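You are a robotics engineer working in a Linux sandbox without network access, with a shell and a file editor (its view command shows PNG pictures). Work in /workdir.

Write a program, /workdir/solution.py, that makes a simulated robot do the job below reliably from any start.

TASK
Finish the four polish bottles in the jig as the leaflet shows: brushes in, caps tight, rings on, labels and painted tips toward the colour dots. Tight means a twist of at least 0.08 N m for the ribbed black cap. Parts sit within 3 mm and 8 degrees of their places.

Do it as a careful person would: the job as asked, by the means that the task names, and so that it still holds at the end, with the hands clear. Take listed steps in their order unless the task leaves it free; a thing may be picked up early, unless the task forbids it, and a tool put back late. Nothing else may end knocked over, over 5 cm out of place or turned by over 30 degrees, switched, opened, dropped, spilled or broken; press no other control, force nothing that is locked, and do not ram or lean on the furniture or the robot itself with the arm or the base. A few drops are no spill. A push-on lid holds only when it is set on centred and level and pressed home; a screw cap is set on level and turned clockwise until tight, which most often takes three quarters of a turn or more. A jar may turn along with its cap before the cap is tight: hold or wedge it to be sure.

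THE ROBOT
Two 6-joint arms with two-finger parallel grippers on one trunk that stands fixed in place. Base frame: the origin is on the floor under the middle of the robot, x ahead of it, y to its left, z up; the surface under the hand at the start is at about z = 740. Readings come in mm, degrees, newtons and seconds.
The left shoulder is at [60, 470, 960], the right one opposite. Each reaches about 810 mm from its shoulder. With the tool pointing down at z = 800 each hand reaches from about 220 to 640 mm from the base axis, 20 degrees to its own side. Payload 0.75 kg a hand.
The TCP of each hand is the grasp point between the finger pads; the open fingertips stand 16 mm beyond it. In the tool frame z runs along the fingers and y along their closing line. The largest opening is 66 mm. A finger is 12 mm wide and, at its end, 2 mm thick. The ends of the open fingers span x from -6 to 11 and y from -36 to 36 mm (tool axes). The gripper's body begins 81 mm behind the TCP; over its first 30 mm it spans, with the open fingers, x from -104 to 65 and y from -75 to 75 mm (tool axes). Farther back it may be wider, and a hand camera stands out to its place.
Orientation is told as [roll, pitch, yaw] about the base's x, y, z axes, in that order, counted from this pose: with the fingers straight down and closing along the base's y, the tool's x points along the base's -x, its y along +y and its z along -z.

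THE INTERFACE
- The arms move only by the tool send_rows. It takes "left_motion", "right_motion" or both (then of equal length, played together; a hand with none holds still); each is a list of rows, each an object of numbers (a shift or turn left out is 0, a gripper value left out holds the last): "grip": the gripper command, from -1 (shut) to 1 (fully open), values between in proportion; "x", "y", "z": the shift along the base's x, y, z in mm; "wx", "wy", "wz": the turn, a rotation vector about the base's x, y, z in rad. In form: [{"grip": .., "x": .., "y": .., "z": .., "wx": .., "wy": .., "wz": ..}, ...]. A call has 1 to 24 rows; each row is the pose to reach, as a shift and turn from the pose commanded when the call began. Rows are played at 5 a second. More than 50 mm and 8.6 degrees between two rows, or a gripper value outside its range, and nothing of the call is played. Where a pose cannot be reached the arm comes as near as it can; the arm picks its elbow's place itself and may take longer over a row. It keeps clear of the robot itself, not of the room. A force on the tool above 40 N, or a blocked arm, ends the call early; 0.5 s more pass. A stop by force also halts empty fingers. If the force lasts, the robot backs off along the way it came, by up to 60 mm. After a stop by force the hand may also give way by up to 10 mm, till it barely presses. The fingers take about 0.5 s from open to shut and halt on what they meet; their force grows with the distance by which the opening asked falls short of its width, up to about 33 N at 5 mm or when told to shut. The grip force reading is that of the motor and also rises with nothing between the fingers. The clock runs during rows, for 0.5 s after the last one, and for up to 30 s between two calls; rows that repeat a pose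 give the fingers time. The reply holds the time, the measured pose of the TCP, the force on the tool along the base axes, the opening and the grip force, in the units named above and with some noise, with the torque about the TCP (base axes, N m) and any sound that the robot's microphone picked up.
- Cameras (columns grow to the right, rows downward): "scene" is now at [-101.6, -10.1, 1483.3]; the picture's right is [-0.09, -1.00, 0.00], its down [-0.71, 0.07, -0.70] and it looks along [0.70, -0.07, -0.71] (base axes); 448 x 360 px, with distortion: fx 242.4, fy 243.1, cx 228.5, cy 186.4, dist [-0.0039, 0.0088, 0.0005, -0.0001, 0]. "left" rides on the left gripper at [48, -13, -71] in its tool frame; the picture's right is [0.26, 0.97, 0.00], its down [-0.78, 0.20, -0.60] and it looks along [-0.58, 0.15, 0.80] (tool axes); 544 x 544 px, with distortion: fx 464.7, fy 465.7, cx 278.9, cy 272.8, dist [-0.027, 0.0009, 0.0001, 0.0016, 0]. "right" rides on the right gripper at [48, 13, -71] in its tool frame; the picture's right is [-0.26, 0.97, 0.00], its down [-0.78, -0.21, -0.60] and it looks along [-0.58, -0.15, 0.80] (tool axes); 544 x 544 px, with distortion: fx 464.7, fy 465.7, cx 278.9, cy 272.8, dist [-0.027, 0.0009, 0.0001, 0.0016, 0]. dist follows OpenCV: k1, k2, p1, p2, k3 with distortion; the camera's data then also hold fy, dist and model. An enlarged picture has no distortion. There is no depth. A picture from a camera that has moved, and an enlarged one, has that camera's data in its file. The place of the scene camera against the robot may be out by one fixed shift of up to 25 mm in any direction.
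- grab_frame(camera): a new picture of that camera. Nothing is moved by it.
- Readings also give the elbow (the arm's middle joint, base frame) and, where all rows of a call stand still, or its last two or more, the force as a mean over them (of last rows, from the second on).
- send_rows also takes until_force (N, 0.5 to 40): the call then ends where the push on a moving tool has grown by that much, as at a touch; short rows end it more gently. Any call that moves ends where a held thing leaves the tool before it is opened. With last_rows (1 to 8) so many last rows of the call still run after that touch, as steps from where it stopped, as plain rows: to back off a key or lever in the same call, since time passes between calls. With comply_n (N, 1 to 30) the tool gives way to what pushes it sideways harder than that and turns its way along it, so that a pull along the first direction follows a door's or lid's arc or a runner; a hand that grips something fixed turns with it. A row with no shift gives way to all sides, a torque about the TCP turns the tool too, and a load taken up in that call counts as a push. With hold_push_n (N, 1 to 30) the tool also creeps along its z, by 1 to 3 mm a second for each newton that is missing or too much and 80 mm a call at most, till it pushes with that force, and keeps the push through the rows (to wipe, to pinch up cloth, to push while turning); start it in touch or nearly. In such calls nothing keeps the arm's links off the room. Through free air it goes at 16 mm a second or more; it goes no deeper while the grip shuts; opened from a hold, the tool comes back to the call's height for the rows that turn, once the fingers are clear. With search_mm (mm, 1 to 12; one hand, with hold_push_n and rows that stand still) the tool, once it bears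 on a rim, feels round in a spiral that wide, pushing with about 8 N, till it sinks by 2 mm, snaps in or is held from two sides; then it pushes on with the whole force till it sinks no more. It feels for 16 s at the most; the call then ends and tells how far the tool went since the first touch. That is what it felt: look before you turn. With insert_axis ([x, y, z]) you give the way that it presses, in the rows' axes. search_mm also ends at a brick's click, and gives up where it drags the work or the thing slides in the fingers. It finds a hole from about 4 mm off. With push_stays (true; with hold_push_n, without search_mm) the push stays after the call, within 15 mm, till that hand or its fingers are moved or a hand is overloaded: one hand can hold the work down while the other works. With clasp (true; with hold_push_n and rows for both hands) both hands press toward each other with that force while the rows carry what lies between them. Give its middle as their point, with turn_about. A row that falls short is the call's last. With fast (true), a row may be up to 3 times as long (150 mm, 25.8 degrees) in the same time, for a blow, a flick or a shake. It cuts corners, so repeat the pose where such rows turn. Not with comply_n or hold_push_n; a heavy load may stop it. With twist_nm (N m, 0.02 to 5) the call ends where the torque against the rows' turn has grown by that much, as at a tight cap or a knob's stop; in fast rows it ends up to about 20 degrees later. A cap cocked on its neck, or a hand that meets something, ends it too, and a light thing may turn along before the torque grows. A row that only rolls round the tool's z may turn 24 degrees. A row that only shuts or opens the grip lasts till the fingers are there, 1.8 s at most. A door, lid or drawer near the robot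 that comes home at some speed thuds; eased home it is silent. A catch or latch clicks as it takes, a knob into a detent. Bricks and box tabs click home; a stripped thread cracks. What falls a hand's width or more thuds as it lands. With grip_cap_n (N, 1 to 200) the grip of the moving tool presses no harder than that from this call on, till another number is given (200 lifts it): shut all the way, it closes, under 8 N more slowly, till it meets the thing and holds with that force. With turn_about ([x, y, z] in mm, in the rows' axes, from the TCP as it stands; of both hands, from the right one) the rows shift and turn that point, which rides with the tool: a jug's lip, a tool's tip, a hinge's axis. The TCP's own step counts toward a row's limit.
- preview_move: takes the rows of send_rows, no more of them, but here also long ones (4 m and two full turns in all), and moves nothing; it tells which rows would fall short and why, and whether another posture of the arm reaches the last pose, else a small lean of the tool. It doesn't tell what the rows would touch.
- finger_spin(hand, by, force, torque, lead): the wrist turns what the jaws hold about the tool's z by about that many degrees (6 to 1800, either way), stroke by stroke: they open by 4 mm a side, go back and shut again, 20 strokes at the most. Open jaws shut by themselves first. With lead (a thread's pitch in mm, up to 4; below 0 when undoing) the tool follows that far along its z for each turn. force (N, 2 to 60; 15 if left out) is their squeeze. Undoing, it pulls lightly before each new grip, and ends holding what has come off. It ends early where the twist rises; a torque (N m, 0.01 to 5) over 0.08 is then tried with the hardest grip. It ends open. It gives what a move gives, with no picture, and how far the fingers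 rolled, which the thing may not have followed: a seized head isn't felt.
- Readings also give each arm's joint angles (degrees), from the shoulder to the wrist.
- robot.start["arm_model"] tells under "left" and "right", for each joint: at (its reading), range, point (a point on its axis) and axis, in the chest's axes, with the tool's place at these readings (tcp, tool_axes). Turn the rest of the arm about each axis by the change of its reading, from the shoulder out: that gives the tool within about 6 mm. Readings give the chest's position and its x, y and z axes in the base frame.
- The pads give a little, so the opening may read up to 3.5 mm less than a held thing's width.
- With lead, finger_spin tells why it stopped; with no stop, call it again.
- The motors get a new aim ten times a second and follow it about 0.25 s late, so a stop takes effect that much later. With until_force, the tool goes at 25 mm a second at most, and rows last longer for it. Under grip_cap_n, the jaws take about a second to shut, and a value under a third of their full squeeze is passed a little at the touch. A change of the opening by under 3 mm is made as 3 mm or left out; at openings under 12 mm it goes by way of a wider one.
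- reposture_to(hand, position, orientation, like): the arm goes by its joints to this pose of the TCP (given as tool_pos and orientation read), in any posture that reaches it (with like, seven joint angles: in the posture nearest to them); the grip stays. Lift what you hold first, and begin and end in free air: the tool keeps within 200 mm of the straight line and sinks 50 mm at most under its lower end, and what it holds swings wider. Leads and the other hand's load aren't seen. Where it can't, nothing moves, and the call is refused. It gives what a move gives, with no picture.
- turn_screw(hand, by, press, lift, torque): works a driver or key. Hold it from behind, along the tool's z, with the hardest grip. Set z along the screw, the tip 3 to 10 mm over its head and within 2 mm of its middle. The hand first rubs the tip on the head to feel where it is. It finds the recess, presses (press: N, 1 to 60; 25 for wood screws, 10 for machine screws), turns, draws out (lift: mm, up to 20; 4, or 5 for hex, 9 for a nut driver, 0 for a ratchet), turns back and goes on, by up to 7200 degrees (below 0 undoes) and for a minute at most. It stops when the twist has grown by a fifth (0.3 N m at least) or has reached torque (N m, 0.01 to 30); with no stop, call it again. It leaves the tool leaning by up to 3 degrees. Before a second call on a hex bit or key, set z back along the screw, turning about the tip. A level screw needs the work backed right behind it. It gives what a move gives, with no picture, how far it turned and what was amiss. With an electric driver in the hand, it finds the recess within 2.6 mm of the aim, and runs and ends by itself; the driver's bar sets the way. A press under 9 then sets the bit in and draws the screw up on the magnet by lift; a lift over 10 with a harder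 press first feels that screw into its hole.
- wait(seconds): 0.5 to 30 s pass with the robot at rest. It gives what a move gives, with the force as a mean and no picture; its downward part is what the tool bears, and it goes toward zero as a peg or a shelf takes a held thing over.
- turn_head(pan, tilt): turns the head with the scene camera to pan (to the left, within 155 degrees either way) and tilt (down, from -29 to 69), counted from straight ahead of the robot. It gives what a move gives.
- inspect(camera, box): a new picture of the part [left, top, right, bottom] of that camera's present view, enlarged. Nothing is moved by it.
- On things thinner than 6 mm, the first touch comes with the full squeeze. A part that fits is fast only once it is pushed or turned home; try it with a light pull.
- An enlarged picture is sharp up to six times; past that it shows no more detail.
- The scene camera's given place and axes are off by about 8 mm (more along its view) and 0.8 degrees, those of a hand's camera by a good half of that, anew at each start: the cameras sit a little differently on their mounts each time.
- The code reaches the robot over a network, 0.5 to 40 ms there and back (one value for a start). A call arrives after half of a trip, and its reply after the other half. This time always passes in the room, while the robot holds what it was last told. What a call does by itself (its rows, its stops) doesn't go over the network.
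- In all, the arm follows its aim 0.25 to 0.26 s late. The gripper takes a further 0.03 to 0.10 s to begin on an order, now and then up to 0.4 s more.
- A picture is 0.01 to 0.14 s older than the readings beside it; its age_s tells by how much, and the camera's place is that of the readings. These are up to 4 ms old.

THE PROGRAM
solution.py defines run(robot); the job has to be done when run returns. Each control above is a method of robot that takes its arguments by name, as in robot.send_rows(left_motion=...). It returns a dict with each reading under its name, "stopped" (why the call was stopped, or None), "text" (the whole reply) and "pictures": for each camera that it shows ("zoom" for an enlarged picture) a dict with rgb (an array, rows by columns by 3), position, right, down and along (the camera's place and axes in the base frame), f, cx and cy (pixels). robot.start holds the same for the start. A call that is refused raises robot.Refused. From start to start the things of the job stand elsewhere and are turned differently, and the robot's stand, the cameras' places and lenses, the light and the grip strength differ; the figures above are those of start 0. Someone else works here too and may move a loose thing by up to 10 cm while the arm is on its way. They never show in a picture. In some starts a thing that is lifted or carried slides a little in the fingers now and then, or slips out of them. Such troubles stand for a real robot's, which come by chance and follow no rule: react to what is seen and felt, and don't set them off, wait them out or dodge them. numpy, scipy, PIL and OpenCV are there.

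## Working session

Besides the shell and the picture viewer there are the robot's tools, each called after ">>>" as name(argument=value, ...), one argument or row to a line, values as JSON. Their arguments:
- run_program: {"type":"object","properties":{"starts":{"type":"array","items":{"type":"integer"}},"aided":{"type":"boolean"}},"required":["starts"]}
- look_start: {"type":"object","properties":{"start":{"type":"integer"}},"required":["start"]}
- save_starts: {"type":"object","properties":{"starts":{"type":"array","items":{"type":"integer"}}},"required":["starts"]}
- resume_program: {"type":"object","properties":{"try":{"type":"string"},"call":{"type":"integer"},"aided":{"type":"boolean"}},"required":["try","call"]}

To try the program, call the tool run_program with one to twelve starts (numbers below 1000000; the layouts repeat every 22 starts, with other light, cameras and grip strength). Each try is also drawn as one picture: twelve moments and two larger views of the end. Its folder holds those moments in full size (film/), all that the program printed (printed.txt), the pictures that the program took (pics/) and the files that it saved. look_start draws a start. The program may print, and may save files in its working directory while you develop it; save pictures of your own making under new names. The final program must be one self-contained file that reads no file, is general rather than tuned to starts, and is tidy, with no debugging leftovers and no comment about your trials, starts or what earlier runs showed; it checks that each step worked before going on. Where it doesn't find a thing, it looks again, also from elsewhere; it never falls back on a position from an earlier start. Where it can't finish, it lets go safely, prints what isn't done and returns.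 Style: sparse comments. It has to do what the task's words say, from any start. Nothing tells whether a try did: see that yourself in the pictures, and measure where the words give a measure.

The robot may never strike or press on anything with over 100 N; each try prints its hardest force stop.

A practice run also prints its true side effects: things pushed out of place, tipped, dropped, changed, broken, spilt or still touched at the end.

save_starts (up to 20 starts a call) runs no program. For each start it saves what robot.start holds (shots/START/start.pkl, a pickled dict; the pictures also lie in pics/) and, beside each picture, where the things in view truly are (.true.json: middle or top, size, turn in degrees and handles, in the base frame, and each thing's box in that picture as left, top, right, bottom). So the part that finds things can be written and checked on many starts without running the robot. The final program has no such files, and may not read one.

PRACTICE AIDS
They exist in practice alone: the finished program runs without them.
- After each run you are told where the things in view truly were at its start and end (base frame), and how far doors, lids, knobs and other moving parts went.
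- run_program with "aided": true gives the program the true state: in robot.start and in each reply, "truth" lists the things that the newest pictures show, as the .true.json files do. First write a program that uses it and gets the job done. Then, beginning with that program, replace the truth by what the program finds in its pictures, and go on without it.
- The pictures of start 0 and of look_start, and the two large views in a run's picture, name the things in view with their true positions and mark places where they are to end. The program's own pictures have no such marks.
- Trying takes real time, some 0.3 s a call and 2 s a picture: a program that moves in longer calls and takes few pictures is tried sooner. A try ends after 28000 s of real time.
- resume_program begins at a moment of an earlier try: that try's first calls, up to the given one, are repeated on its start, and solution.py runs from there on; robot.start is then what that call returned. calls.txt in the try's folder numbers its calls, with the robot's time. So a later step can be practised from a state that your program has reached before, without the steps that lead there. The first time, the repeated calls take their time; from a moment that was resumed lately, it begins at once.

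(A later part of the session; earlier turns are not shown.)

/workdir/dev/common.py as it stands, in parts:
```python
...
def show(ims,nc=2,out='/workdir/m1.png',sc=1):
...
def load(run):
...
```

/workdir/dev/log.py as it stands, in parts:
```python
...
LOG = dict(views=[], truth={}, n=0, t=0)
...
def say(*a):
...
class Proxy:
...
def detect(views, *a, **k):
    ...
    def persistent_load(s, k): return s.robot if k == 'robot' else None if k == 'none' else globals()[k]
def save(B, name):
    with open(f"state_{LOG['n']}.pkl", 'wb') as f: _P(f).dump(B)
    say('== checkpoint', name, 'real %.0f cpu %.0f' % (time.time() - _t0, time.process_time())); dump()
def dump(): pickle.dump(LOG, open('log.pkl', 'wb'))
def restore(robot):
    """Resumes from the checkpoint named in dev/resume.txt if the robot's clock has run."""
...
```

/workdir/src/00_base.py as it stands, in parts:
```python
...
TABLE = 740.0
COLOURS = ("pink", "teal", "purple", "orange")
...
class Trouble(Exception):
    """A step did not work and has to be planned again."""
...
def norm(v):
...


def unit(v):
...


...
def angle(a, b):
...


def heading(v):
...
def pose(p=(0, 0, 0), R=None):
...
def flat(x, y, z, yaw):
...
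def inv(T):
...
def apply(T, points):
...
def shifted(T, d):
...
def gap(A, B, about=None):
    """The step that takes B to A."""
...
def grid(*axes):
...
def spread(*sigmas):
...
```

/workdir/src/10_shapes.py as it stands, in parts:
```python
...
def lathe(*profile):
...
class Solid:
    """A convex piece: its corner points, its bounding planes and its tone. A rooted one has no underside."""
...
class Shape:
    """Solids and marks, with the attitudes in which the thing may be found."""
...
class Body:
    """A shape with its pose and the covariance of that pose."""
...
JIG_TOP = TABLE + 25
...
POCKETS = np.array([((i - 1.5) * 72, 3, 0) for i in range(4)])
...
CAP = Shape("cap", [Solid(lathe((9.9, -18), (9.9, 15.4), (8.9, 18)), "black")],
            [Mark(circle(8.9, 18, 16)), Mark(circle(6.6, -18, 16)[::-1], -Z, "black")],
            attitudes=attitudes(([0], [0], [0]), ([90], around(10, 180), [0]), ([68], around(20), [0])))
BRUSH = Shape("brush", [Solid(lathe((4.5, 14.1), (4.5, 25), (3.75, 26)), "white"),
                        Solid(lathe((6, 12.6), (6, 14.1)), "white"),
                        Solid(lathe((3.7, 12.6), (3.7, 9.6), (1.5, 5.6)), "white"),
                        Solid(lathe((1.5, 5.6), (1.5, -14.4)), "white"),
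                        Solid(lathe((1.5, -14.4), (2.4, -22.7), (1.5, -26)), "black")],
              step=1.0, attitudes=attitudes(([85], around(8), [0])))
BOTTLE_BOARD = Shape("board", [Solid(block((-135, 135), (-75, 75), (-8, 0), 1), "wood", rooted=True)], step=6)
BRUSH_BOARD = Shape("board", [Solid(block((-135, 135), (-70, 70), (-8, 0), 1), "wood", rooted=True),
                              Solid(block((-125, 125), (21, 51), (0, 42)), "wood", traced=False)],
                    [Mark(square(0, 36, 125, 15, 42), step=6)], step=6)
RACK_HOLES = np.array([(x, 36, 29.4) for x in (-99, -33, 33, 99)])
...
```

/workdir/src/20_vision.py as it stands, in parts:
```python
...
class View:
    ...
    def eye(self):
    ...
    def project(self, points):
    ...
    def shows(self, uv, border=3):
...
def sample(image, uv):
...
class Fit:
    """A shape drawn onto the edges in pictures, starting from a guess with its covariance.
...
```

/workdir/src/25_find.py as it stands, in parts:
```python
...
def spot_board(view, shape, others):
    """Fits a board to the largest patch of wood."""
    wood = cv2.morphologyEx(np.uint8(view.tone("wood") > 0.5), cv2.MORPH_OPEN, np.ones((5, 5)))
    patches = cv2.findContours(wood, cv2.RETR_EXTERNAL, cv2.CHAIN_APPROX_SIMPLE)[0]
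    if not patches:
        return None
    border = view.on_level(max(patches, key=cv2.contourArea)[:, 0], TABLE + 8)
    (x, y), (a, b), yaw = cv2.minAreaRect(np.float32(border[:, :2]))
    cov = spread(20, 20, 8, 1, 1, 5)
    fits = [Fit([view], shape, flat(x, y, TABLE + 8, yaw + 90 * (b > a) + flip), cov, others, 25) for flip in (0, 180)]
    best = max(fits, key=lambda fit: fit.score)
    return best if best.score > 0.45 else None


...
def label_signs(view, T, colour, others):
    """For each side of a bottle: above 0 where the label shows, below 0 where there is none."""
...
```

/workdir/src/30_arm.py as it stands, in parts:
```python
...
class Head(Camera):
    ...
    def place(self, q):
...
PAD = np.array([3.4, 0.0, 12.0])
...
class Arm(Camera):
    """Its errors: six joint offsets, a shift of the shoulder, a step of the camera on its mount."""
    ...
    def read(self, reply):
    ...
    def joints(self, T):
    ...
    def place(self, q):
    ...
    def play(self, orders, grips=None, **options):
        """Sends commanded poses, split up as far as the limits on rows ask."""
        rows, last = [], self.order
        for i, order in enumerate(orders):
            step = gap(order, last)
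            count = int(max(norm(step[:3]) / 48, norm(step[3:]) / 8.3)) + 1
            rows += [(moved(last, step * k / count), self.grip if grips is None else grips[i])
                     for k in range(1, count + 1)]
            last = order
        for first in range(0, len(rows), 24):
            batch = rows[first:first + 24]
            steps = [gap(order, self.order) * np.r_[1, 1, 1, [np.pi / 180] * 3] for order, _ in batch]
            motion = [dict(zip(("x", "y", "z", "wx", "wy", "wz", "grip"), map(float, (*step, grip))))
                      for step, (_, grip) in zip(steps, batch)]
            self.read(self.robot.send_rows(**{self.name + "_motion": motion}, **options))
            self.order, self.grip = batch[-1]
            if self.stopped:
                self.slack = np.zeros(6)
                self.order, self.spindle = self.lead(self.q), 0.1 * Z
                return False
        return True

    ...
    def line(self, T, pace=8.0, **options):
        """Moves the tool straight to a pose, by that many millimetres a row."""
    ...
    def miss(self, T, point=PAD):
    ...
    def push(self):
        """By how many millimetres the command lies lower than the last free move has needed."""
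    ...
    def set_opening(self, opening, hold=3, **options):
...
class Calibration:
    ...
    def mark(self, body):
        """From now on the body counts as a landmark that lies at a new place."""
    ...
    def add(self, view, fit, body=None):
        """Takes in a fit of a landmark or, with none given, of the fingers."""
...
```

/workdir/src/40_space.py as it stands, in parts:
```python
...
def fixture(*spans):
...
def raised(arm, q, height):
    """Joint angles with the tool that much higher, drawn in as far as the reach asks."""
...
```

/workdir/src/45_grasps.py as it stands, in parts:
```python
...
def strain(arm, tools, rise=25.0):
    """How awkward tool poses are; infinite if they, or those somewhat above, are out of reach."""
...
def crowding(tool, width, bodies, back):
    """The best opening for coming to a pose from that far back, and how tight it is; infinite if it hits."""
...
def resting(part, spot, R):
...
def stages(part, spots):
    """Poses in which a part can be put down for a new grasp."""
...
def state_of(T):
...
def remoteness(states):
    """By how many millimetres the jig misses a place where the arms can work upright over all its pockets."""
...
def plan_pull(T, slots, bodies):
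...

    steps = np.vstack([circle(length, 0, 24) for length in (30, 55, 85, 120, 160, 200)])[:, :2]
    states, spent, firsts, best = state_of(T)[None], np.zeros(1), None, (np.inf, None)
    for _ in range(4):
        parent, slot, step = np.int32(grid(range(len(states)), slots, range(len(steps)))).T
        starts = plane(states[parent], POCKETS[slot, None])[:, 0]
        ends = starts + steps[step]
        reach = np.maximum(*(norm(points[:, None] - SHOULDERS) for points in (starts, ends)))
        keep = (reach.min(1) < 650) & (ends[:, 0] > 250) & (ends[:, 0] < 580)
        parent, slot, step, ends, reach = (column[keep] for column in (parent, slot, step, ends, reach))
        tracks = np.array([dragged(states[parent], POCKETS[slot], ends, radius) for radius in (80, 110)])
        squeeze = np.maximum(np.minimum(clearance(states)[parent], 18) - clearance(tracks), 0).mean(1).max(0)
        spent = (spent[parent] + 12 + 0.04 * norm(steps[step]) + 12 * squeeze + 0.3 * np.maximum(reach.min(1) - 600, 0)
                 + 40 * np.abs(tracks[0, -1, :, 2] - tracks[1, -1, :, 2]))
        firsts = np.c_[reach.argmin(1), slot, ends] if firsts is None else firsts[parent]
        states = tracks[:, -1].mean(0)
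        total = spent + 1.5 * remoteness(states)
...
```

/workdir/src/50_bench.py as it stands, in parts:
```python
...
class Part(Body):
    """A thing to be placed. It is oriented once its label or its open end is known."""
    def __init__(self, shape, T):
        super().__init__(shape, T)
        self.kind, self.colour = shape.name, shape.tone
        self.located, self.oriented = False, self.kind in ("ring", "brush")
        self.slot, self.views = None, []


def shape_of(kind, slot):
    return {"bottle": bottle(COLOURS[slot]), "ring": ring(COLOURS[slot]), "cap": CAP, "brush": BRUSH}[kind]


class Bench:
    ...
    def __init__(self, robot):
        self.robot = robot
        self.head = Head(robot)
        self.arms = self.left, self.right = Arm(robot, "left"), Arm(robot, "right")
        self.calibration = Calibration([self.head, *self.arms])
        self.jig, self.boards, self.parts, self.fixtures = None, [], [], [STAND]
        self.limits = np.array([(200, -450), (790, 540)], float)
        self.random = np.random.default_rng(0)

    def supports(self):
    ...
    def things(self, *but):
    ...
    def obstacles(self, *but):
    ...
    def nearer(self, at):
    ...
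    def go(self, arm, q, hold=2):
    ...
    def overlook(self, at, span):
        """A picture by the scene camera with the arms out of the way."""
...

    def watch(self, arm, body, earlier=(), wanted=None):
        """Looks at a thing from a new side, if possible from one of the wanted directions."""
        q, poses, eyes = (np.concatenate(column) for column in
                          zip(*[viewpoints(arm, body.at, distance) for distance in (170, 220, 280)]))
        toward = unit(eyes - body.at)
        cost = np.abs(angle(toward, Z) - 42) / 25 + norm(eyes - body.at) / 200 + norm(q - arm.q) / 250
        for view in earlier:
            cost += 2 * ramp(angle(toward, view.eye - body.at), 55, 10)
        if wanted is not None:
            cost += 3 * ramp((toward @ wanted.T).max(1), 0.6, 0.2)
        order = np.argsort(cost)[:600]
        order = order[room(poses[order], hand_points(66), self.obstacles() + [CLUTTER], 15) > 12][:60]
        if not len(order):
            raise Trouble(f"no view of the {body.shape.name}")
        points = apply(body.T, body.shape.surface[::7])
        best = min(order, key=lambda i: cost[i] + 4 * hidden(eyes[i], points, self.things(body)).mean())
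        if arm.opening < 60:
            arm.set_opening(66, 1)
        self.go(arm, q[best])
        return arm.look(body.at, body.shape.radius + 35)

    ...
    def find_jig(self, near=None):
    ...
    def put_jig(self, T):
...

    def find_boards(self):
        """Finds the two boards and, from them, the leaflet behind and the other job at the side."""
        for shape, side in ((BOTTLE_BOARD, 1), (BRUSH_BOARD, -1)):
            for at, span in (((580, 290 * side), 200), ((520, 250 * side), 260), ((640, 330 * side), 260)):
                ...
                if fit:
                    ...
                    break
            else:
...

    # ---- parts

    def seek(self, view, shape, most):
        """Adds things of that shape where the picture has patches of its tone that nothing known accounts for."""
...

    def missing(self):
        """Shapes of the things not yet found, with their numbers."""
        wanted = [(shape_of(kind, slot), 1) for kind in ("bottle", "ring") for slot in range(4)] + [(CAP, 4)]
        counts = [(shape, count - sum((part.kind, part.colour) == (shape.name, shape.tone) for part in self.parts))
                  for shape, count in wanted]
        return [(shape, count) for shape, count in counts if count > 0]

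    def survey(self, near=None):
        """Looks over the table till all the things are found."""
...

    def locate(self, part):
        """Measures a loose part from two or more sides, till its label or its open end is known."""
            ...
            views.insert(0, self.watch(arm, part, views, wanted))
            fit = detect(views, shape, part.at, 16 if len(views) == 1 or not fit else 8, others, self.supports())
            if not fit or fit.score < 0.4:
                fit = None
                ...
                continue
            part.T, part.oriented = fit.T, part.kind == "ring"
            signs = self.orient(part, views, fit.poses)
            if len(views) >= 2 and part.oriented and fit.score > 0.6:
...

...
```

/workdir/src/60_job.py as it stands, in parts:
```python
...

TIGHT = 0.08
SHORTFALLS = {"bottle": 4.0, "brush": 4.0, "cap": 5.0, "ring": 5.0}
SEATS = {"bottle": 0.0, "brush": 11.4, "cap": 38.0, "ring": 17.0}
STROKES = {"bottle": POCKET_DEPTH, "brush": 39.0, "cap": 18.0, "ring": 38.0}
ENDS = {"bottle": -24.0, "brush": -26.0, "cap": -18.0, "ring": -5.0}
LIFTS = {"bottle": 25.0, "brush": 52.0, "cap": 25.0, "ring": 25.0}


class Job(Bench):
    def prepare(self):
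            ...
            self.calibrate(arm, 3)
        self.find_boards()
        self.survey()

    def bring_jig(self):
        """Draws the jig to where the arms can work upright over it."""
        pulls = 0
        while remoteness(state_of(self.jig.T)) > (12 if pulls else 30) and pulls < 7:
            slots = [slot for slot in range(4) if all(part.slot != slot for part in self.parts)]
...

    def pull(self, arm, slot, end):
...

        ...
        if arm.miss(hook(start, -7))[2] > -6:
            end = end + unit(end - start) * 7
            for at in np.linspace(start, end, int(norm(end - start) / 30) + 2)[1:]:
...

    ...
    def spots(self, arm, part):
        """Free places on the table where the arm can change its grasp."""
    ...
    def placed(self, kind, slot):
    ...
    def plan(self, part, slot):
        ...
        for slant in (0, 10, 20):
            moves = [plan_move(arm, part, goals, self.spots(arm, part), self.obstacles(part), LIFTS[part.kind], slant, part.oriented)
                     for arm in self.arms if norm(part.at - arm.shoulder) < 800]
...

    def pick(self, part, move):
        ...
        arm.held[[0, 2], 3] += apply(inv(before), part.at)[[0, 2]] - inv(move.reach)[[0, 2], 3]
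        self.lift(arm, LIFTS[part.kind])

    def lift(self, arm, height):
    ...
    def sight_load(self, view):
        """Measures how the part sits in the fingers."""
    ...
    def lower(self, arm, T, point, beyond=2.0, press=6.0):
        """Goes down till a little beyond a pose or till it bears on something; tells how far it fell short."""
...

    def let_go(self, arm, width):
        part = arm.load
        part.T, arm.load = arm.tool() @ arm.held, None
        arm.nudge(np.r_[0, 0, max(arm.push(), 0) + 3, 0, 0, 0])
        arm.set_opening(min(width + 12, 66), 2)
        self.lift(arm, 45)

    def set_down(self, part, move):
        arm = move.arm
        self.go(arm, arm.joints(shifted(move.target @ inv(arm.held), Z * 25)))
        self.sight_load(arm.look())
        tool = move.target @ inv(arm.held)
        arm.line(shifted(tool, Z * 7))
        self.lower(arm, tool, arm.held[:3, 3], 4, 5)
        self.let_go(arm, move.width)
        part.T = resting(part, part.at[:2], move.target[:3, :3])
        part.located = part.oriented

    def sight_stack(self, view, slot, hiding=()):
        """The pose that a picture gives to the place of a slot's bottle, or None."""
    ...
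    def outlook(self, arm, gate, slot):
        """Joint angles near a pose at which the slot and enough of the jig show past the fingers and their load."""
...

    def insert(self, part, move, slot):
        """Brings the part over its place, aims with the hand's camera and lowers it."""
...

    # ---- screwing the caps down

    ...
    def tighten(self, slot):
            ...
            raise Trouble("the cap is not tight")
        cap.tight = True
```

View /workdir/m1.png

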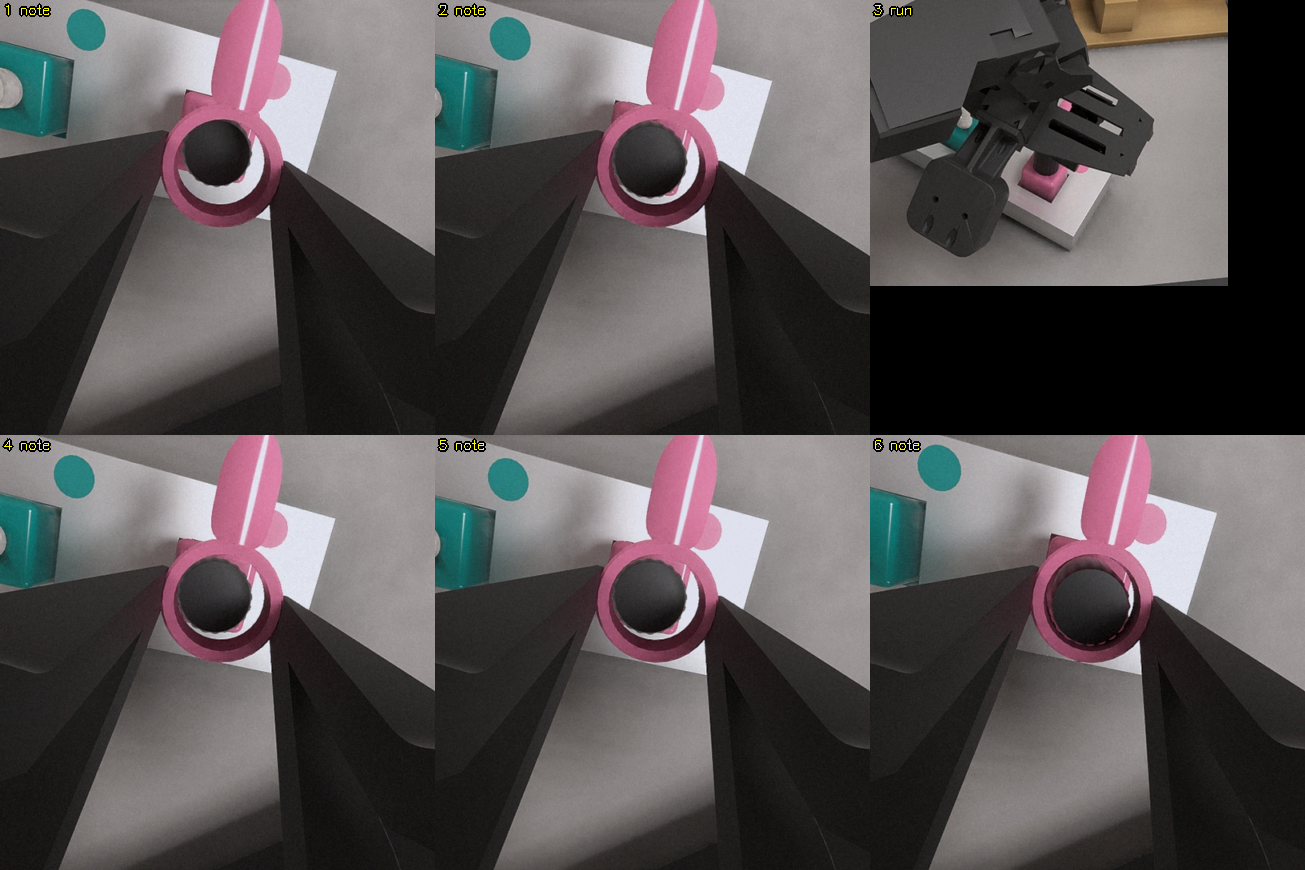

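```bash
cd /workdir; python3 - <<'EOF'
import json,glob,collections
for s in range(22):
    d={}
    for f in glob.glob(f'shots/{s}/pics/*.true.json'):
        j=json.load(open(f)); 
        for t in (j if isinstance(j,list) else j.get('things',[])):
            if 'board' in t['name'] or 'jig' in t['name'] or 'powder' in t['name'] or 'leaflet' in t['name'] : d[t['name']]=t
    jars=[t['centre'] for n,t in d.items() if 'powder' in n]
    print(s,[(n[:9],[int(x) for x in t['centre'][:2]],t['yaw']) for n,t in sorted(d.items()) if 'powder' not in n], max([j[1] for j in jars],default=None))
EOF
```

```text
0 [('bottle bo', [576, 310], -90.0), ('brush boa', [576, -245], -90.0), ('capping j', [527, 71], -37.0)] None
1 [('capping j', [538, 131], 13.0)] None
2 [('capping j', [552, -5], 156.0)] None
3 [('capping j', [566, 30], -90.0)] None
4 [('capping j', [544, -64], -171.0)] None
5 [('capping j', [530, 61], 42.0)] None
6 [('capping j', [566, -39], -6.0)] None
7 [('capping j', [548, -37], 168.0)] None
8 [('capping j', [553, 94], -6.0)] None
9 [('capping j', [555, -5], -131.0)] None
10 [('capping j', [537, -16], 148.0)] None
11 [('capping j', [553, 70], 142.0)] None
12 [('capping j', [552, 1], 83.0)] None
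13 [('capping j', [524, 127], -9.0)] None
14 [('bottle bo', [576, 310], -90.0), ('capping j', [528, -9], 99.0)] None
15 [('brush boa', [576, -245], -90.0), ('capping j', [532, 67], 42.0)] None
16 [('brush boa', [576, -245], -90.0), ('capping j', [547, -53], -168.0)] None
17 [('capping j', [567, 20], 147.0)] None
18 [('capping j', [593, 189], 2.0)] None
19 [('capping j', [541, 1], 71.0)] None
20 [('bottle bo', [576, 310], -90.0), ('capping j', [544, 99], -39.0)] None
21 [('bottle bo', [576, 310], -90.0), ('capping j', [578, 59], 82.0)] None
```

```bash
cd /workdir; python3 - <<'EOF'
import glob,pickle,collections
for d in sorted(glob.glob('runs/*')):
    try: L=pickle.load(open(d+'/log.pkl','rb'))
    except Exception: continue
    seen={}
    for v in L.get('views',[]):
        for t in v.get('truth') or []:
            if 'board' in t['name'] or 'black powder' in t['name']: seen.setdefault(t['name'][:7],(t['centre'][:2],t['yaw']))
    if seen and int(d[5:8])<19: print(d[5:],seen)
EOF
grep -c . layouts.txt; grep -E "^--|brush" layouts.txt | awk '/^--/{printf "\n%s ",$2} /brush/{printf "%s%s%s ",$3,$4,$5}' | cut -c1-150
```

```text
374

0 [675.0,-209.0,778.0] [576.0,-245.0,765.0] 
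1 [543.0,-209.0,778.0] [609.0,-209.0,778.0] [675.0,-209.0,778.0] 
2 [538.0,-197.0,778.0] [604.0,-196.0,778.0] [670.0,-196.0,778.0] 
3 [477.0,-209.0,778.0] [543.0,-209.0,778.0] [609.0,-209.0,778.0] [675.0,-209.0,778.0] 
4 [543.0,-209.0,778.0] [609.0,-209.0,778.0] [675.0,-209.0,778.0] 
5 [543.0,-209.0,778.0] [609.0,-209.0,778.0] [675.0,-209.0,778.0] 
6 [477.0,-209.0,778.0] [543.0,-209.0,778.0] [609.0,-209.0,778.0] [675.0,-209.0,778.0] 
7 [477.0,-209.0,778.0] [543.0,-209.0,778.0] [609.0,-209.0,778.0] [675.0,-209.0,778.0] 
8 [543.0,-209.0,778.0] [609.0,-209.0,778.0] [675.0,-209.0,778.0] 
9 [543.0,-209.0,778.0] [609.0,-209.0,778.0] [675.0,-209.0,778.0] 
10 [472.0,-207.0,778.0] [538.0,-206.0,778.0] [604.0,-205.0,778.0] [670.0,-204.0,778.0] 
11 [477.0,-209.0,778.0] [543.0,-209.0,778.0] [609.0,-209.0,778.0] [675.0,-209.0,778.0] 
12 [543.0,-209.0,778.0] [609.0,-209.0,778.0] [675.0,-209.0,778.0] 
13 [543.0,-209.0,778.0] [609.0,-209.0,778.0] [675.0,-209.0,778.0] 
14 [609.0,-209.0,778.0] [675.0,-209.0,778.0] 
15 [609.0,-209.0,778.0] [675.0,-209.0,778.0] [576.0,-245.0,765.0] 
16 [609.0,-209.0,778.0] [675.0,-209.0,778.0] [576.0,-245.0,765.0] 
17 [477.0,-209.0,778.0] [543.0,-209.0,778.0] [609.0,-209.0,778.0] [675.0,-209.0,778.0] 
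18 [527.0,-159.0,778.0] [593.0,-159.0,778.0] [659.0,-159.0,778.0] [725.0,-159.0,778.0] 
19 [543.0,-209.0,778.0] [609.0,-209.0,778.0] [675.0,-209.0,778.0] 
20 [609.0,-209.0,778.0] [675.0,-209.0,778.0] 
21 [609.0,-209.0,778.0] [675.0,-209.0,778.0] Traceback (most recent call last):
  File "<stdin>", line 6, in <module>
AttributeError: 'list' object has no attribute 'get'
```

```bash
cd /workdir; python3 - <<'EOF'
def sub(f,a,b):
    s=open(f).read(); assert s.count(a)==1,(f,a,s.count(a)); open(f,'w').write(s.replace(a,b))

# ---- find
f='src/25_find.py'
sub(f,'''    best = max(fits, key=lambda fit: fit.score)
    return best if best.score > 0.45 else None
''','''    best = max(fits, key=lambda fit: fit.score + 0.1 * (shape is BRUSH_BOARD) * len(racked_brushes(view, fit.T)))
    return best if best.score > 0.45 else None


def racked_brushes(view, T):
    """The holes of the rack over which a white head shows."""
    holes = apply(T, RACK_HOLES)
    heads = holes[:, None] + lathe((2.5, 16), (2.5, 22))
    return holes[sample(view.tone("white"), view.project(heads)).mean(1) > 0.3]


def detect_racked(views, at, span, board):
    """The best fit of a brush that hangs in the rack near a point."""
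    def fit_at(start, views):
        rack = Body(board.shape, shifted(board.T, start - at))
        return Fit(views, BRUSH, pose(start), spread(5, 5, 1.5, 0.7, 0.7, 1), [rack], 3.5)

    steps = np.linspace(-span, span, span // 3 + 1)
    best = max((fit_at(at + d, views[:1]) for d in grid(steps, steps, [0])), key=lambda fit: fit.score)
    return fit_at(best.T[:3, 3], views)
''')

# ---- arm
f='src/30_arm.py'
sub(f,'''            self.read(self.robot.send_rows(**{self.name + "_motion": motion}, **options))
''','''            try:
                self.read(self.robot.send_rows(**{self.name + "_motion": motion}, **options))
            except self.robot.Refused as refusal:
                raise Trouble(f"a move was refused: {refusal}")
''')

# ---- bench
f='src/50_bench.py'
sub(f,'''        self.located, self.oriented = False, self.kind in ("ring", "brush")
        self.slot, self.views = None, []
''','''        self.located, self.oriented = False, self.kind in ("ring", "brush")
        self.slot, self.done, self.tries, self.views = None, False, 0, []

    @property
    def racked(self):
        return self.kind == "brush" and self.slot is None and self.T[2, 2] > 0.9
''')
s=open(f).read()
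i=s.index('    def find_boards(self):');j=s.index('    # ---- parts')
s=s[:i]+'''    def find_board(self, shape, side):
        for at, span in (((580, 290 * side), 200), ((520, 250 * side), 260), ((640, 330 * side), 260)):
            fit = spot_board(self.overlook((*at, TABLE), span), shape, [self.jig])
            if fit:
                view = self.head.look(fit.T[:3, 3], 160)
                fit = Fit([view], shape, fit.T, spread(8, 8, 4, 0.5, 0.5, 2), [self.jig], 5)
                board = Body(shape, flat(*fit.T[:2, 3], TABLE + 8, heading(fit.T[:3, 0])))
                self.calibration.mark(board)
                self.calibration.add(view, fit, board)
                if shape is BRUSH_BOARD:
                    self.parts = [part for part in self.parts if not part.racked]
                    self.parts += [Part(BRUSH, pose(at + board.at - fit.T[:3, 3])) for at in racked_brushes(view, fit.T)]
                return board
        raise Trouble("a board is not in sight")

    def find_boards(self):
        """Finds the two boards and, from them, the leaflet behind and the other job at the side."""
        self.boards = [self.find_board(BOTTLE_BOARD, 1), self.find_board(BRUSH_BOARD, -1)]
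        if len(self.fixtures) == 1:
            back, edge = self.boards[0].at[0] + 164, self.boards[1].at[1] - 205
            leaflet = np.vstack([grid((back, 950), (-700, 700), (TABLE,)), grid((back + 130, 950), (-700, 700), (1000,))])
            self.fixtures += [Body(Shape("fixture", [Solid(leaflet)]), np.eye(4)),
                              fixture((200, 800), (-700, edge - 15), (700, 830))]
            self.limits = np.array([(120, edge), (back + 15, 560)])

'''+s[j:]
open(f,'w').write(s)
sub(f,'''for slot in range(4)] + [(CAP, 4)]
''','''for slot in range(4)]
        wanted += [(CAP, 4), (BRUSH, 4)]
''')
sub(f,'''            fit = detect(views, shape, part.at, 16 if len(views) == 1 or not fit else 8, others, self.supports())
''','''            span = 8 if fit else 16
            fit = (detect_racked(views, part.at, span, self.boards[1]) if part.racked
                   else detect(views, shape, part.at, span, others, self.supports()))
''')
sub(f,'''            part.T, part.oriented = fit.T, part.kind == "ring"
''','''            if part.racked:
                step = fit.T[:3, 3] - part.at
                for body in [self.boards[1]] + [other for other in self.parts if other.racked]:
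                    body.T = shifted(body.T, step)
            part.T, part.oriented = fit.T, part.kind in ("ring", "brush")
''')

# ---- job
f='src/60_job.py'
s=open(f).read()
i=s.index('    def insert(self');j=s.index('    # ---- screwing')
s=s[:i]+'''    def rock(self, arm, T, point):
        """Keeps a light push on a ring that has caught on the cap and works it sideways till it sinks on."""
        back = unit(arm.miss(T, point)[:2])
        aside = back[::-1] * (1, -1)
        for step in (back * 6, aside * 5, aside * -10, aside * 5 - back * 11, back * 5):
            before = arm.miss(T, point)[2]
            arm.nudge(np.r_[step, arm.push() - 5, 0, 0, 0], point, 3)
            if arm.miss(T, point)[2] > before + 2:
                return True
        return False

    def insert(self, arm, slot):
        """Brings the held part over its place, aims with the hand's camera and lowers it."""
        part, kind = arm.load, arm.load.kind
        above, target = Z * (STROKES[kind] + 4), self.easiest(arm, self.goals(kind, slot))
        for _ in range(3):
            self.go(arm, self.outlook(arm, shifted(target @ inv(arm.held), above), slot))
            view = arm.look()
            self.sight_load(view)
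            load = Body(part.shape, arm.tool() @ arm.held)
            base = self.sight_stack(view, slot, [load])
            if base is None:
                raise Trouble("the jig has moved")
            goals = self.goals(kind, slot, base)
            target = goals[np.argmax(goals[:, :3, 0] @ load.T[:3, 0])]
            tool, point = target @ inv(arm.held), apply(arm.held, Z * ENDS[kind])
            arm.line(shifted(tool, above + Z * 10), hold=0)
            arm.settle(shifted(tool, above), point)
            short = self.lower(arm, tool, point)
            for _ in range(3):
                if kind == "ring" and 12 < short < 41:
                    self.rock(arm, tool, point)
                    short = self.lower(arm, tool, point)
            if short < SHORTFALLS[kind]:
                part.slot, part.seat = slot, inv(self.jig.T) @ self.goals(kind, slot)[0]
                self.let_go(arm)
                return self.put_jig(self.jig.T)
            arm.line(shifted(tool, above + Z * 10))
        raise Trouble(f"the {kind} does not go in")

    def confirm(self, part):
        """Looks whether a part sits in its place and faces the right way; if not, it counts as loose again."""
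        arm, views, fit = self.nearer(part.at), [], None
        front = -self.jig.T[None, :3, 1] if part.kind == "bottle" else None
        for _ in range(3):
            views.append(self.watch(arm, part, views, front))
            base = self.sight_stack(views[-1], part.slot)
            if base is None:
                continue
            goal = self.goals(part.kind, part.slot, base)[0]
            cov = spread(1, 1, 3, 3, 3, 12 if part.kind == "ring" else 3)
            fit = max((Fit(views[-1:], part.shape, goal, cov, self.things(part), reach) for reach in (2, 5)),
                      key=lambda fit: fit.score)
            off = gap(fit.T, goal)
            signs = label_signs(views[-1], fit.T, part.colour, self.things(part)) if front is not None else np.zeros(4)
            if (fit.score > 0.55 and norm(off[:3]) < 2.3 and norm(off[3:5]) < 6 and signs[0] > signs[1:].max() - 0.5
                    and (abs(off[5]) < 5 or part.kind == "brush")):
                part.done = True
                return
        if fit is None:
            raise Trouble("the jig has moved")
        part.slot, part.oriented = None, part.kind == "ring"
        if fit.score > 0.55 and part.kind != "brush":
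            part.T, part.views, part.located = fit.T, views[-1:], part.kind == "ring"
        else:
            self.parts.remove(part)
        raise Trouble(f"the {part.kind} does not sit right")

'''+s[j:]
s=s.replace('''        cap.tight = True
''','''        cap.done = True

    # ---- the whole job

    def fetch(self, kind, slot):
        """A loose part for a slot; if none is known, it is looked for."""
        tone = shape_of(kind, slot).tone
        for look in (None, self.survey, self.search):
            if look:
                look(kind)
            loose = [part for part in self.parts if (part.kind, part.colour, part.slot) == (kind, tone, None)]
            if loose:
                return min(loose, key=lambda part: (part.tries, norm(part.at - self.nearer(part.at).shoulder)))
        raise Trouble(f"no {kind} is in sight")

    def advance(self, kind, slot):
        """Does the next thing that brings a part to its place."""
        part = self.placed(kind, slot)
        if part:
            return self.tighten(slot) if kind == "cap" else self.confirm(part)
        arm = next((arm for arm in self.arms if arm.load), None)
        if arm:
            arm.load.tries += 1
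            fresh = arm.load.oriented and (arm.load.tries % 3 or kind == "brush")
            return self.insert(arm, slot) if fresh else self.set_down(arm)
        part = self.fetch(kind, slot)
        part.tries += 1
        if not part.located:
            self.locate(part)
        move = self.plan(part, slot)
        self.pick(part, move)
        part.tries = 0
        return self.insert(move.arm, slot) if move.final else self.set_down(move.arm, move.target)

    def recover(self):
        """Gets the hands free and up, and finds the jig again."""
        for arm in self.arms:
            if arm.load and arm.opening < 3:
                self.lost = (arm.tool() @ arm.held)[:2, 3]
                self.parts.remove(arm.load)
                arm.load = None
            if not arm.load and 3 < arm.opening < 56 and arm.grip < -0.9:
                arm.set_opening(arm.opening + 10)
            if arm.tool()[2, 3] < TABLE + 110:
                arm.line(arm.tool(raised(arm, arm.q, 55)))
        before = self.jig.T
        self.find_jig(self.jig.at[:2])
        if norm(gap(self.jig.T, before)) > 15 and not any(arm.load for arm in self.arms):
            self.bring_jig()

    def attempt(self, action, *arguments):
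        try:
            action(*arguments)
            return True
        except Trouble as trouble:
            self.trouble = trouble
            return False

    def finished(self, kind, slot):
        return getattr(self.placed(kind, slot), "done", False)

    def work(self):
        if not (any(self.attempt(self.prepare) for _ in range(3)) and any(self.attempt(self.bring_jig) for _ in range(4))):
            return
        slots = list(range(4))
        for kind in STEPS:
            tries, slot = dict.fromkeys(slots, 0), None
            while pending := [slot for slot in slots if not self.finished(kind, slot) and tries[slot] < 24]:
                if slot not in pending or not (self.placed(kind, slot) or any(arm.load for arm in self.arms)):
                    slot = min(pending, key=lambda slot: tries[slot] // 3)
                tries[slot] += 1
                if not self.attempt(self.advance, kind, slot):
                    tries[slot] += 1
                    any(self.attempt(self.recover) for _ in range(3))
            self.empty_hands()
            slots = [slot for slot in slots if self.finished(kind, slot)]

    def empty_hands(self):
        for arm in self.arms:
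            for _ in range(3):
                if arm.load and not self.attempt(self.set_down, arm):
                    self.attempt(self.recover)


def run(robot):
    job = Job(robot)
    job.work()
    job.empty_hands()
    for arm in job.arms:
        job.attempt(job.park, arm)
    undone = [f"{kind} of the {COLOURS[slot]} place" for kind in STEPS for slot in range(4) if not job.finished(kind, slot)]
    print(f"Not done ({job.trouble}): {', '.join(undone)}." if undone else "All four bottles are finished.")
''')
s=s.replace('TIGHT = 0.08\n','STEPS = ("bottle", "brush", "cap", "ring")\nTIGHT = 0.08\n').replace('"cap": 5.0, "ring": 5.0}','"cap": 5.0, "ring": 32.0}')
s=s.replace('''    def let_go(self, arm, width):
        part = arm.load
        part.T, arm.load = arm.tool() @ arm.held, None
        arm.nudge(np.r_[0, 0, max(arm.push(), 0) + 3, 0, 0, 0])
        arm.set_opening(min(width + 12, 66), 2)
        self.lift(arm, 45)

    def set_down(self, part, move):
        arm = move.arm
        self.go(arm, arm.joints(shifted(move.target @ inv(arm.held), Z * 25)))
        self.sight_load(arm.look())
        tool = move.target @ inv(arm.held)
        arm.line(shifted(tool, Z * 7))
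        self.lower(arm, tool, arm.held[:3, 3], 4, 5)
        self.let_go(arm, move.width)
        part.T = resting(part, part.at[:2], move.target[:3, :3])
        part.located = part.oriented
''','''    def let_go(self, arm):
        part = arm.load
        part.T, arm.load = arm.tool() @ arm.held, None
        arm.nudge(np.r_[0, 0, max(arm.push(), 0) + 3, 0, 0, 0])
        arm.set_opening(arm.opening + 13, 2)
        self.lift(arm, 45)

    def easiest(self, arm, targets):
        """That one of the poses to which the held part is brought most easily."""
        tools = targets @ inv(arm.held)
        costs = strain(arm, tools)
        if np.isinf(costs.min(initial=np.inf)):
            raise Trouble(f"the {arm.load.kind} cannot be put there with this grasp")
        best = np.argsort(costs)[:8]
        return targets[min(best, key=lambda i: costs[i] + min(crowding(tools[i], arm.opening - 5, self.obstacles(), Z * 40)[0], 9))]

    def set_down(self, arm, target=None):
        part = arm.load
        if target is None:
            target = self.easiest(arm, stages(part, self.spots(arm, part)))
        self.go(arm, arm.joints(shifted(target @ inv(arm.held), Z * 25)))
        self.sight_load(arm.look())
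        tool = target @ inv(arm.held)
        arm.line(shifted(tool, Z * 7))
        self.lower(arm, tool, arm.held[:3, 3], 4, 5)
        self.let_go(arm)
        part.T = resting(part, part.at[:2], target[:3, :3])
        part.located = part.oriented
''')
s=s.replace('''        self.find_boards()
        self.survey()
''','''        self.survey()
''').replace('> (12 if pulls else 30)','> (20 if pulls else 30)').replace('end = end + unit(end - start) * 7','end = end + unit(end - start) * 11')
s=s.replace('''        self.lift(arm, LIFTS[part.kind])
''','''        self.lift(arm, lift_of(part))
''').replace('self.obstacles(part), LIFTS[part.kind], slant','self.obstacles(part), lift_of(part), slant')
s=s.replace('''LIFTS = {"bottle": 25.0, "brush": 52.0, "cap": 25.0, "ring": 25.0}
''','''

def lift_of(part):
    """How far a part has to rise before it is free."""
    return 52.0 if part.racked or (part.kind == "ring" and part.at[2] > JIG_TOP + 12) else 25.0
''')
open(f,'w').write(s)

f='src/50_bench.py'
s=open(f).read()
i=s.index('    def survey(self');j=s.index('    def locate(self')
s=s[:i]+'''    def survey(self, kind=None):
        """Looks over the table till all the things, or those of one kind, are found."""
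        self.find_boards()
        left, right = (board.at[:2] for board in self.boards)
        tiles = [left, right - (40, 20), (560, 30), (340, -230), (340, 270), (320, 20), (660, -260), (600, 430)]
        for at in [self.lost] * (self.lost is not None) + tiles:
            wanted = self.missing(kind)
            view = wanted and self.overlook((*at, TABLE + 15), 165)
            for shape, count in wanted:
                self.seek(view, shape, count)

    def search(self, kind):
        """Looks for things of one kind with the hands' cameras, first around the place where one was lost."""
        places = grid((230, 370, 510, 650), range(-350, 491, 140), [TABLE + 10])
        if self.lost is not None:
            places = np.vstack([np.r_[self.lost, TABLE + 10], places[np.argsort(norm(places[:, :2] - self.lost))]])
        wanted = self.missing(kind)
        for at in places:
            view = self.watch(self.nearer(at), Body(AREA, pose(at)), distances=(300,))
            if any([self.seek(view, shape, count) for shape, count in wanted]):
                return

'''+s[j:]
s=s.replace('''    def missing(self):''','''    def missing(self, kind=None):''').replace('''for shape, count in counts if count > 0]''','''for shape, count in counts if count > 0 and kind in (None, shape.name)]''')
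s=s.replace('''    def watch(self, arm, body, earlier=(), wanted=None):''','''    def watch(self, arm, body, earlier=(), wanted=None, distances=(170, 220, 280)):''').replace('for distance in (170, 220, 280)]))','for distance in distances]))')
s=s.replace('''        self.random = np.random.default_rng(0)
''','''        self.random, self.lost, self.trouble = np.random.default_rng(0), None, None
''')
s=s.replace('''def shape_of(kind, slot):''','''AREA = Shape("area", [Solid(lathe((120, 0), (120, 10)))])


def shape_of(kind, slot):''')
open(f,'w').write(s)
f='src/45_grasps.py'
sub(f,"keep = (reach.min(1) < 650) & (ends[:, 0] > 250)","keep = (reach.min(1) < 650) & (starts[:, 0] > 222) & (ends[:, 0] > 250)")
EOF
cat > dev/trace.py <<'EOF'
def traced(cls, name, show=lambda self, a, k, r: ''):
    f = getattr(cls, name)
    def g(self, *a, **k):
        r = f(self, *a, **k)
        text = show(self, a, k, r)
        if text is not None: say(name, text)
        return r
    setattr(cls, name, g)
def brief(T): return f"({T[0,3]:.1f},{T[1,3]:.1f},{T[2,3]:.1f}) yaw {heading(T[:3,0]):.0f} tilt {angle(T[:3,2],Z):.1f}"
def nm(p): return f"{p.colour[:3]}-{p.kind}"
def truth(name, near=None, within=25):
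    return [(t['centre'], t['yaw'], t['tilt']) for t in LOG.get('last', []) if name in t['name'] and (near is None or norm(np.array(t['centre']) - near) < within)]
def true_of(p, within=30): return truth({'cap': 'ribbed', 'brush': 'bottle brush', 'ring': f'{p.colour} swatch', 'bottle': f'{p.colour} bottle'}[p.kind], p.at, within if p.kind in ('cap', 'brush') else 999)
traced(Bench, 'find_jig', lambda s, a, k, r: brief(s.jig.T) + f' remote {remoteness(state_of(s.jig.T)):.0f} {truth("capping")}')
traced(Bench, 'sight_jig', lambda s, a, k, r: (f'{a[0].camera.name} FAILED' if not r else None if r.score > .7 and norm(gap(r.T, s.jig.T, apply(r.T, POCKETS[2]))[:3]) < 4 else f'{a[0].camera.name} {r.score:.2f} n{r.count} res {gap(r.T,s.jig.T)}'))
traced(Bench, 'find_boards', lambda s, a, k, r: ' | '.join(brief(b.T) for b in s.boards) + f' racked {sum(p.racked for p in s.parts)}')
traced(Bench, 'survey', lambda s, a, k, r: f'missing {[(x.name,x.tone,n) for x,n in s.missing()]}')
traced(Bench, 'search', lambda s, a, k, r: f'missing {[(x.name,x.tone,n) for x,n in s.missing()]}')
traced(Bench, 'locate', lambda s, a, k, r: f'{nm(a[0])} {brief(a[0].T)} views {len(a[0].views)} oriented {a[0].oriented} {true_of(a[0])}')
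traced(Job, 'pull', lambda s, a, k, r: f'{a[0].name} slot {a[1]} to {a[2]}')
traced(Job, 'plan', lambda s, a, k, r: f'{nm(a[0])} {r.arm.name} final {r.final} cost {r.cost:.1f} w {r.width} open {r.opening:.0f} tilt {angle((a[0].T@r.reach)[:3,2],-Z):.0f}/{angle((r.target@r.grasp)[:3,2],-Z):.0f} to {brief(r.target)}')
traced(Job, 'pick', lambda s, a, k, r: f'{nm(a[0])} {brief(a[0].T)} opening {a[1].arm.opening} held {gap(a[1].arm.held,inv(a[1].grasp))[:3]}')
_sl = Job.sight_load
def sl(self, view):
    h = view.camera.held; r = _sl(self, view); say('sight_load', f'{r.score:.2f} n{r.count} {np.round(gap(view.camera.held, h),1)}' if r else 'FAILED'); return r
Job.sight_load = sl
traced(Job, 'lower', lambda s, a, k, r: f'short {r:.1f} miss {np.round(a[0].miss(a[1],a[2]),1)} F {a[0].reply[a[0].name+"_contact_force"]}')
traced(Job, 'rock', lambda s, a, k, r: str(r))
traced(Job, 'sight_stack', lambda s, a, k, r: 'FAILED' if r is None else None if norm((inv(s.jig.T)@r)[:3,3]-POCKETS[a[1]]-Z*8) < 2 else f'off jig {(inv(s.jig.T)@r)[:3,3]-POCKETS[a[1]]} yaw {heading((inv(s.jig.T)@r)[:3,0]):.1f}')
traced(Job, 'confirm', lambda s, a, k, r: f'OK {nm(a[0])} {a[0].slot} {true_of(a[0])} jig {truth("capping")}')
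_nudge = Arm.nudge
def nudge(self, step, point=PAD, rows=1):
    T = self.tool(); r = _nudge(self, step, point, rows)
    if LOG.get('fine'): say('   ', sys._getframe(1).f_code.co_name, 'step', step[:3], 'went', gap(self.tool(), T, apply(T, point))[:3], 'push %.1f' % self.push(), 'F', self.reply[self.name + '_contact_force'])
    return r
Arm.nudge = nudge
_settle = Arm.settle
def settle(self, T, point=PAD, *a, **k):
    n = LOG['n']; _settle(self, T, point, *a, **k); m = self.miss(T, point)
    if norm(m[:2]) > 1.3 or LOG.get('fine'): say('settle', LOG['n'] - n, np.round(m, 1))
Arm.settle = settle
traced(Job, 'sight_cap', lambda s, a, k, r: f'height {r[1]:.1f} tilt {angle(r[0][:3,2],Z):.1f} truth {truth("ribbed", r[0][:3,3])} jig {truth("capping")}')
_screw = Job.screw
def screw(self, arm, at):
    n = LOG['n']; r = _screw(self, arm, at)
    tw = [m[2][arm.name + '_moment'][2] for m in LOG['moves'] if m[0] > n]
    say('screw', '%.2f' % r, 'calls', len(tw), 'idle', tw[:5], 'median %.2f' % np.median(tw), 'last', tw[-9:]); return r
Job.screw = screw
_attempt = Job.attempt
def attempt(self, action, *a):
    try: r = _attempt(self, action, *a)
    except Exception: dump(); say('CRASH', traceback.format_exc()); raise
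    if not r: say('TROUBLE', action.__name__, [x for x in a if isinstance(x, (str, int))], self.trouble)
    save(self, f'{action.__name__} {[x for x in a if isinstance(x, (str, int))]}', quiet=r and action.__name__ == 'advance' and not self.finished(*a))
    return r
Job.attempt = attempt
_Job, _run = Job, run
def run(robot):
    global Job
    robot = Proxy(robot); B = restore(robot)
    if B:
        for p in B.parts: p.views = []
        B.prepare = lambda: None
        _init = _Job.__init__
        _Job.__init__ = lambda self, robot: self.__dict__.update({k: v for k, v in B.__dict__.items() if k != 'prepare'})
        _Job.prepare = lambda self: None
    _run(robot); say('END real %.0f cpu %.0f' % (time.time() - _t0, time.process_time())); dump()
EOF
python3 - <<'EOF'
s=open('/workdir/dev/log.py').read()
s=s.replace('''def save(B, name):''','''def save(B, name, quiet=False):''').replace('''    say('== checkpoint', name, 'real %.0f cpu %.0f' % (time.time() - _t0, time.process_time())); dump()''','''    if not quiet: say('==', name, 'real %.0f' % (time.time() - _t0)); dump()''')
open('/workdir/dev/log.py','w').write(s)
EOF
python3 build.py log trace
```

```text
2263 lines
```

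>>> run_program(
  starts=[1,13],
  aided=true,
)

```text
start 1: the program ran to its end; ended at 2782 s after 2068 calls; force stops 0; side effects: none; picture: runs/032_start1/film.png
truly, at the start (base frame, mm): capping jig middle [538.0, 131.0, 752.0], turned 13.0 degrees; square pink bottle middle [609.0, 272.0, 772.0], turned -90.0 degrees; pink swatch ring middle [542.0, 348.0, 753.0], turned -90.0 degrees; square teal bottle middle [477.0, 272.0, 772.0], turned -90.0 degrees; bottle brush middle [543.0, -209.0, 778.0], turned -90.0 degrees; teal swatch ring middle [686.0, 369.0, 753.0], turned 0.0 degrees; square purple bottle middle [669.0, 243.0, 772.0], turned -24.0 degrees; bottle brush middle [609.0, -209.0, 778.0], turned -90.0 degrees; purple swatch ring middle [476.0, 348.0, 753.0], turned -90.0 degrees; square orange bottle middle [543.0, 272.0, 772.0], turned -90.0 degrees; bottle brush middle [675.0, -209.0, 778.0], turned -90.0 degrees; orange swatch ring middle [608.0, 348.0, 753.0], turned -90.0 degrees; ribbed black cap middle [496.0, -156.0, 754.0], turned 46.0 degrees; ribbed black cap middle [427.0, -161.0, 750.0], turned 153.0 degrees; ribbed black cap middle [459.0, -339.0, 750.0], turned -56.0 degrees; ribbed black cap middle [498.0, -295.0, 758.0], turned 150.0 degrees
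truly, at the end (base frame, mm): capping jig middle [306.0, -3.0, 752.0], turned 81.0 degrees; square pink bottle middle [287.0, -110.0, 773.0], turned 81.0 degrees; bottle brush middle [287.0, -110.0, 785.0], turned -54.0 degrees; pink swatch ring middle [542.0, 348.0, 753.0], turned -90.0 degrees; square teal bottle middle [298.0, -38.0, 773.0], turned 81.0 degrees; bottle brush middle [298.0, -38.0, 785.0], turned -53.0 degrees; teal swatch ring middle [686.0, 369.0, 753.0], turned 0.0 degrees; square purple bottle middle [308.0, 34.0, 773.0], turned 81.0 degrees; bottle brush middle [308.0, 34.0, 785.0], turned -55.0 degrees; purple swatch ring middle [476.0, 348.0, 753.0], turned -90.0 degrees; square orange bottle middle [320.0, 105.0, 773.0], turned 81.0 degrees; orange swatch ring middle [608.0, 348.0, 753.0], turned -90.0 degrees; ribbed black cap middle [377.0, -189.0, 750.0], turned -179.0 degrees; ribbed black cap middle [275.0, -220.0, 750.0], turned -35.0 degrees; ribbed black cap middle [320.0, 110.0, 811.0], turned 50.0 degrees; ribbed black cap middle [402.0, -390.0, 750.0], turned 109.0 degrees
Not done (the cap has moved): cap of the pink place, cap of the teal place, cap of the purple place, cap of the orange place, ring of the pink place, ring of the teal place, ring of the purple place, ring of the orange place.

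start 13: the program ran to its end; ended at 2837 s after 2112 calls; force stops 0; side effects: none; picture: runs/032_start13/film.png
truly, at the start (base frame, mm): capping jig middle [524.0, 127.0, 752.0], turned -9.0 degrees; square pink bottle middle [584.0, 202.0, 754.0], turned 125.0 degrees; pink swatch ring middle [542.0, 348.0, 753.0], turned -90.0 degrees; square teal bottle middle [538.0, 288.0, 772.0], turned 167.0 degrees; bottle brush middle [543.0, -209.0, 778.0], turned -90.0 degrees; teal swatch ring middle [717.0, 377.0, 751.0], turned 170.0 degrees; square purple bottle middle [682.0, 202.0, 754.0], turned -84.0 degrees; bottle brush middle [609.0, -209.0, 778.0], turned -90.0 degrees; purple swatch ring middle [645.0, 363.0, 753.0], turned -40.0 degrees; square orange bottle middle [499.0, 219.0, 768.0], turned 140.0 degrees; bottle brush middle [675.0, -209.0, 778.0], turned -90.0 degrees; orange swatch ring middle [569.0, 396.0, 750.0], turned -89.0 degrees; ribbed black cap middle [477.0, -79.0, 750.0], turned 69.0 degrees; ribbed black cap middle [523.0, -243.0, 758.0], turned 173.0 degrees; ribbed black cap middle [509.0, -295.0, 758.0], turned 45.0 degrees; ribbed black cap middle [675.0, -281.0, 766.0], turned -90.0 degrees
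truly, at the end (base frame, mm): capping jig middle [280.0, 16.0, 752.0], turned 88.0 degrees; square pink bottle middle [273.0, -92.0, 773.0], turned 88.0 degrees; pink swatch ring middle [548.0, 344.0, 753.0], turned -91.0 degrees; square teal bottle middle [275.0, -20.0, 773.0], turned 88.0 degrees; teal swatch ring middle [285.0, -20.0, 790.0], turned 88.0 degrees; square purple bottle middle [278.0, 51.0, 773.0], turned 88.0 degrees; purple swatch ring middle [289.0, 51.0, 790.0], turned 89.0 degrees; square orange bottle middle [281.0, 124.0, 773.0], turned 86.0 degrees; orange swatch ring middle [292.0, 124.0, 790.0], turned 88.0 degrees; ribbed black cap middle [278.0, 51.0, 803.0], turned 149.0 degrees; ribbed black cap middle [275.0, -20.0, 803.0], turned -47.0 degrees; ribbed black cap middle [273.0, -92.0, 811.0], turned -23.0 degrees; ribbed black cap middle [281.0, 124.0, 803.0], turned -33.0 degrees; black powder jar middle [446.0, -490.0, 761.0], turned -90.0 degrees; purple powder jar middle [446.0, -555.0, 761.0], turned -90.0 degrees; yellow powder jar middle [511.0, -490.0, 761.0], turned -90.0 degrees
Not done (the jig is not in sight): cap of the pink place, ring of the pink place.
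```

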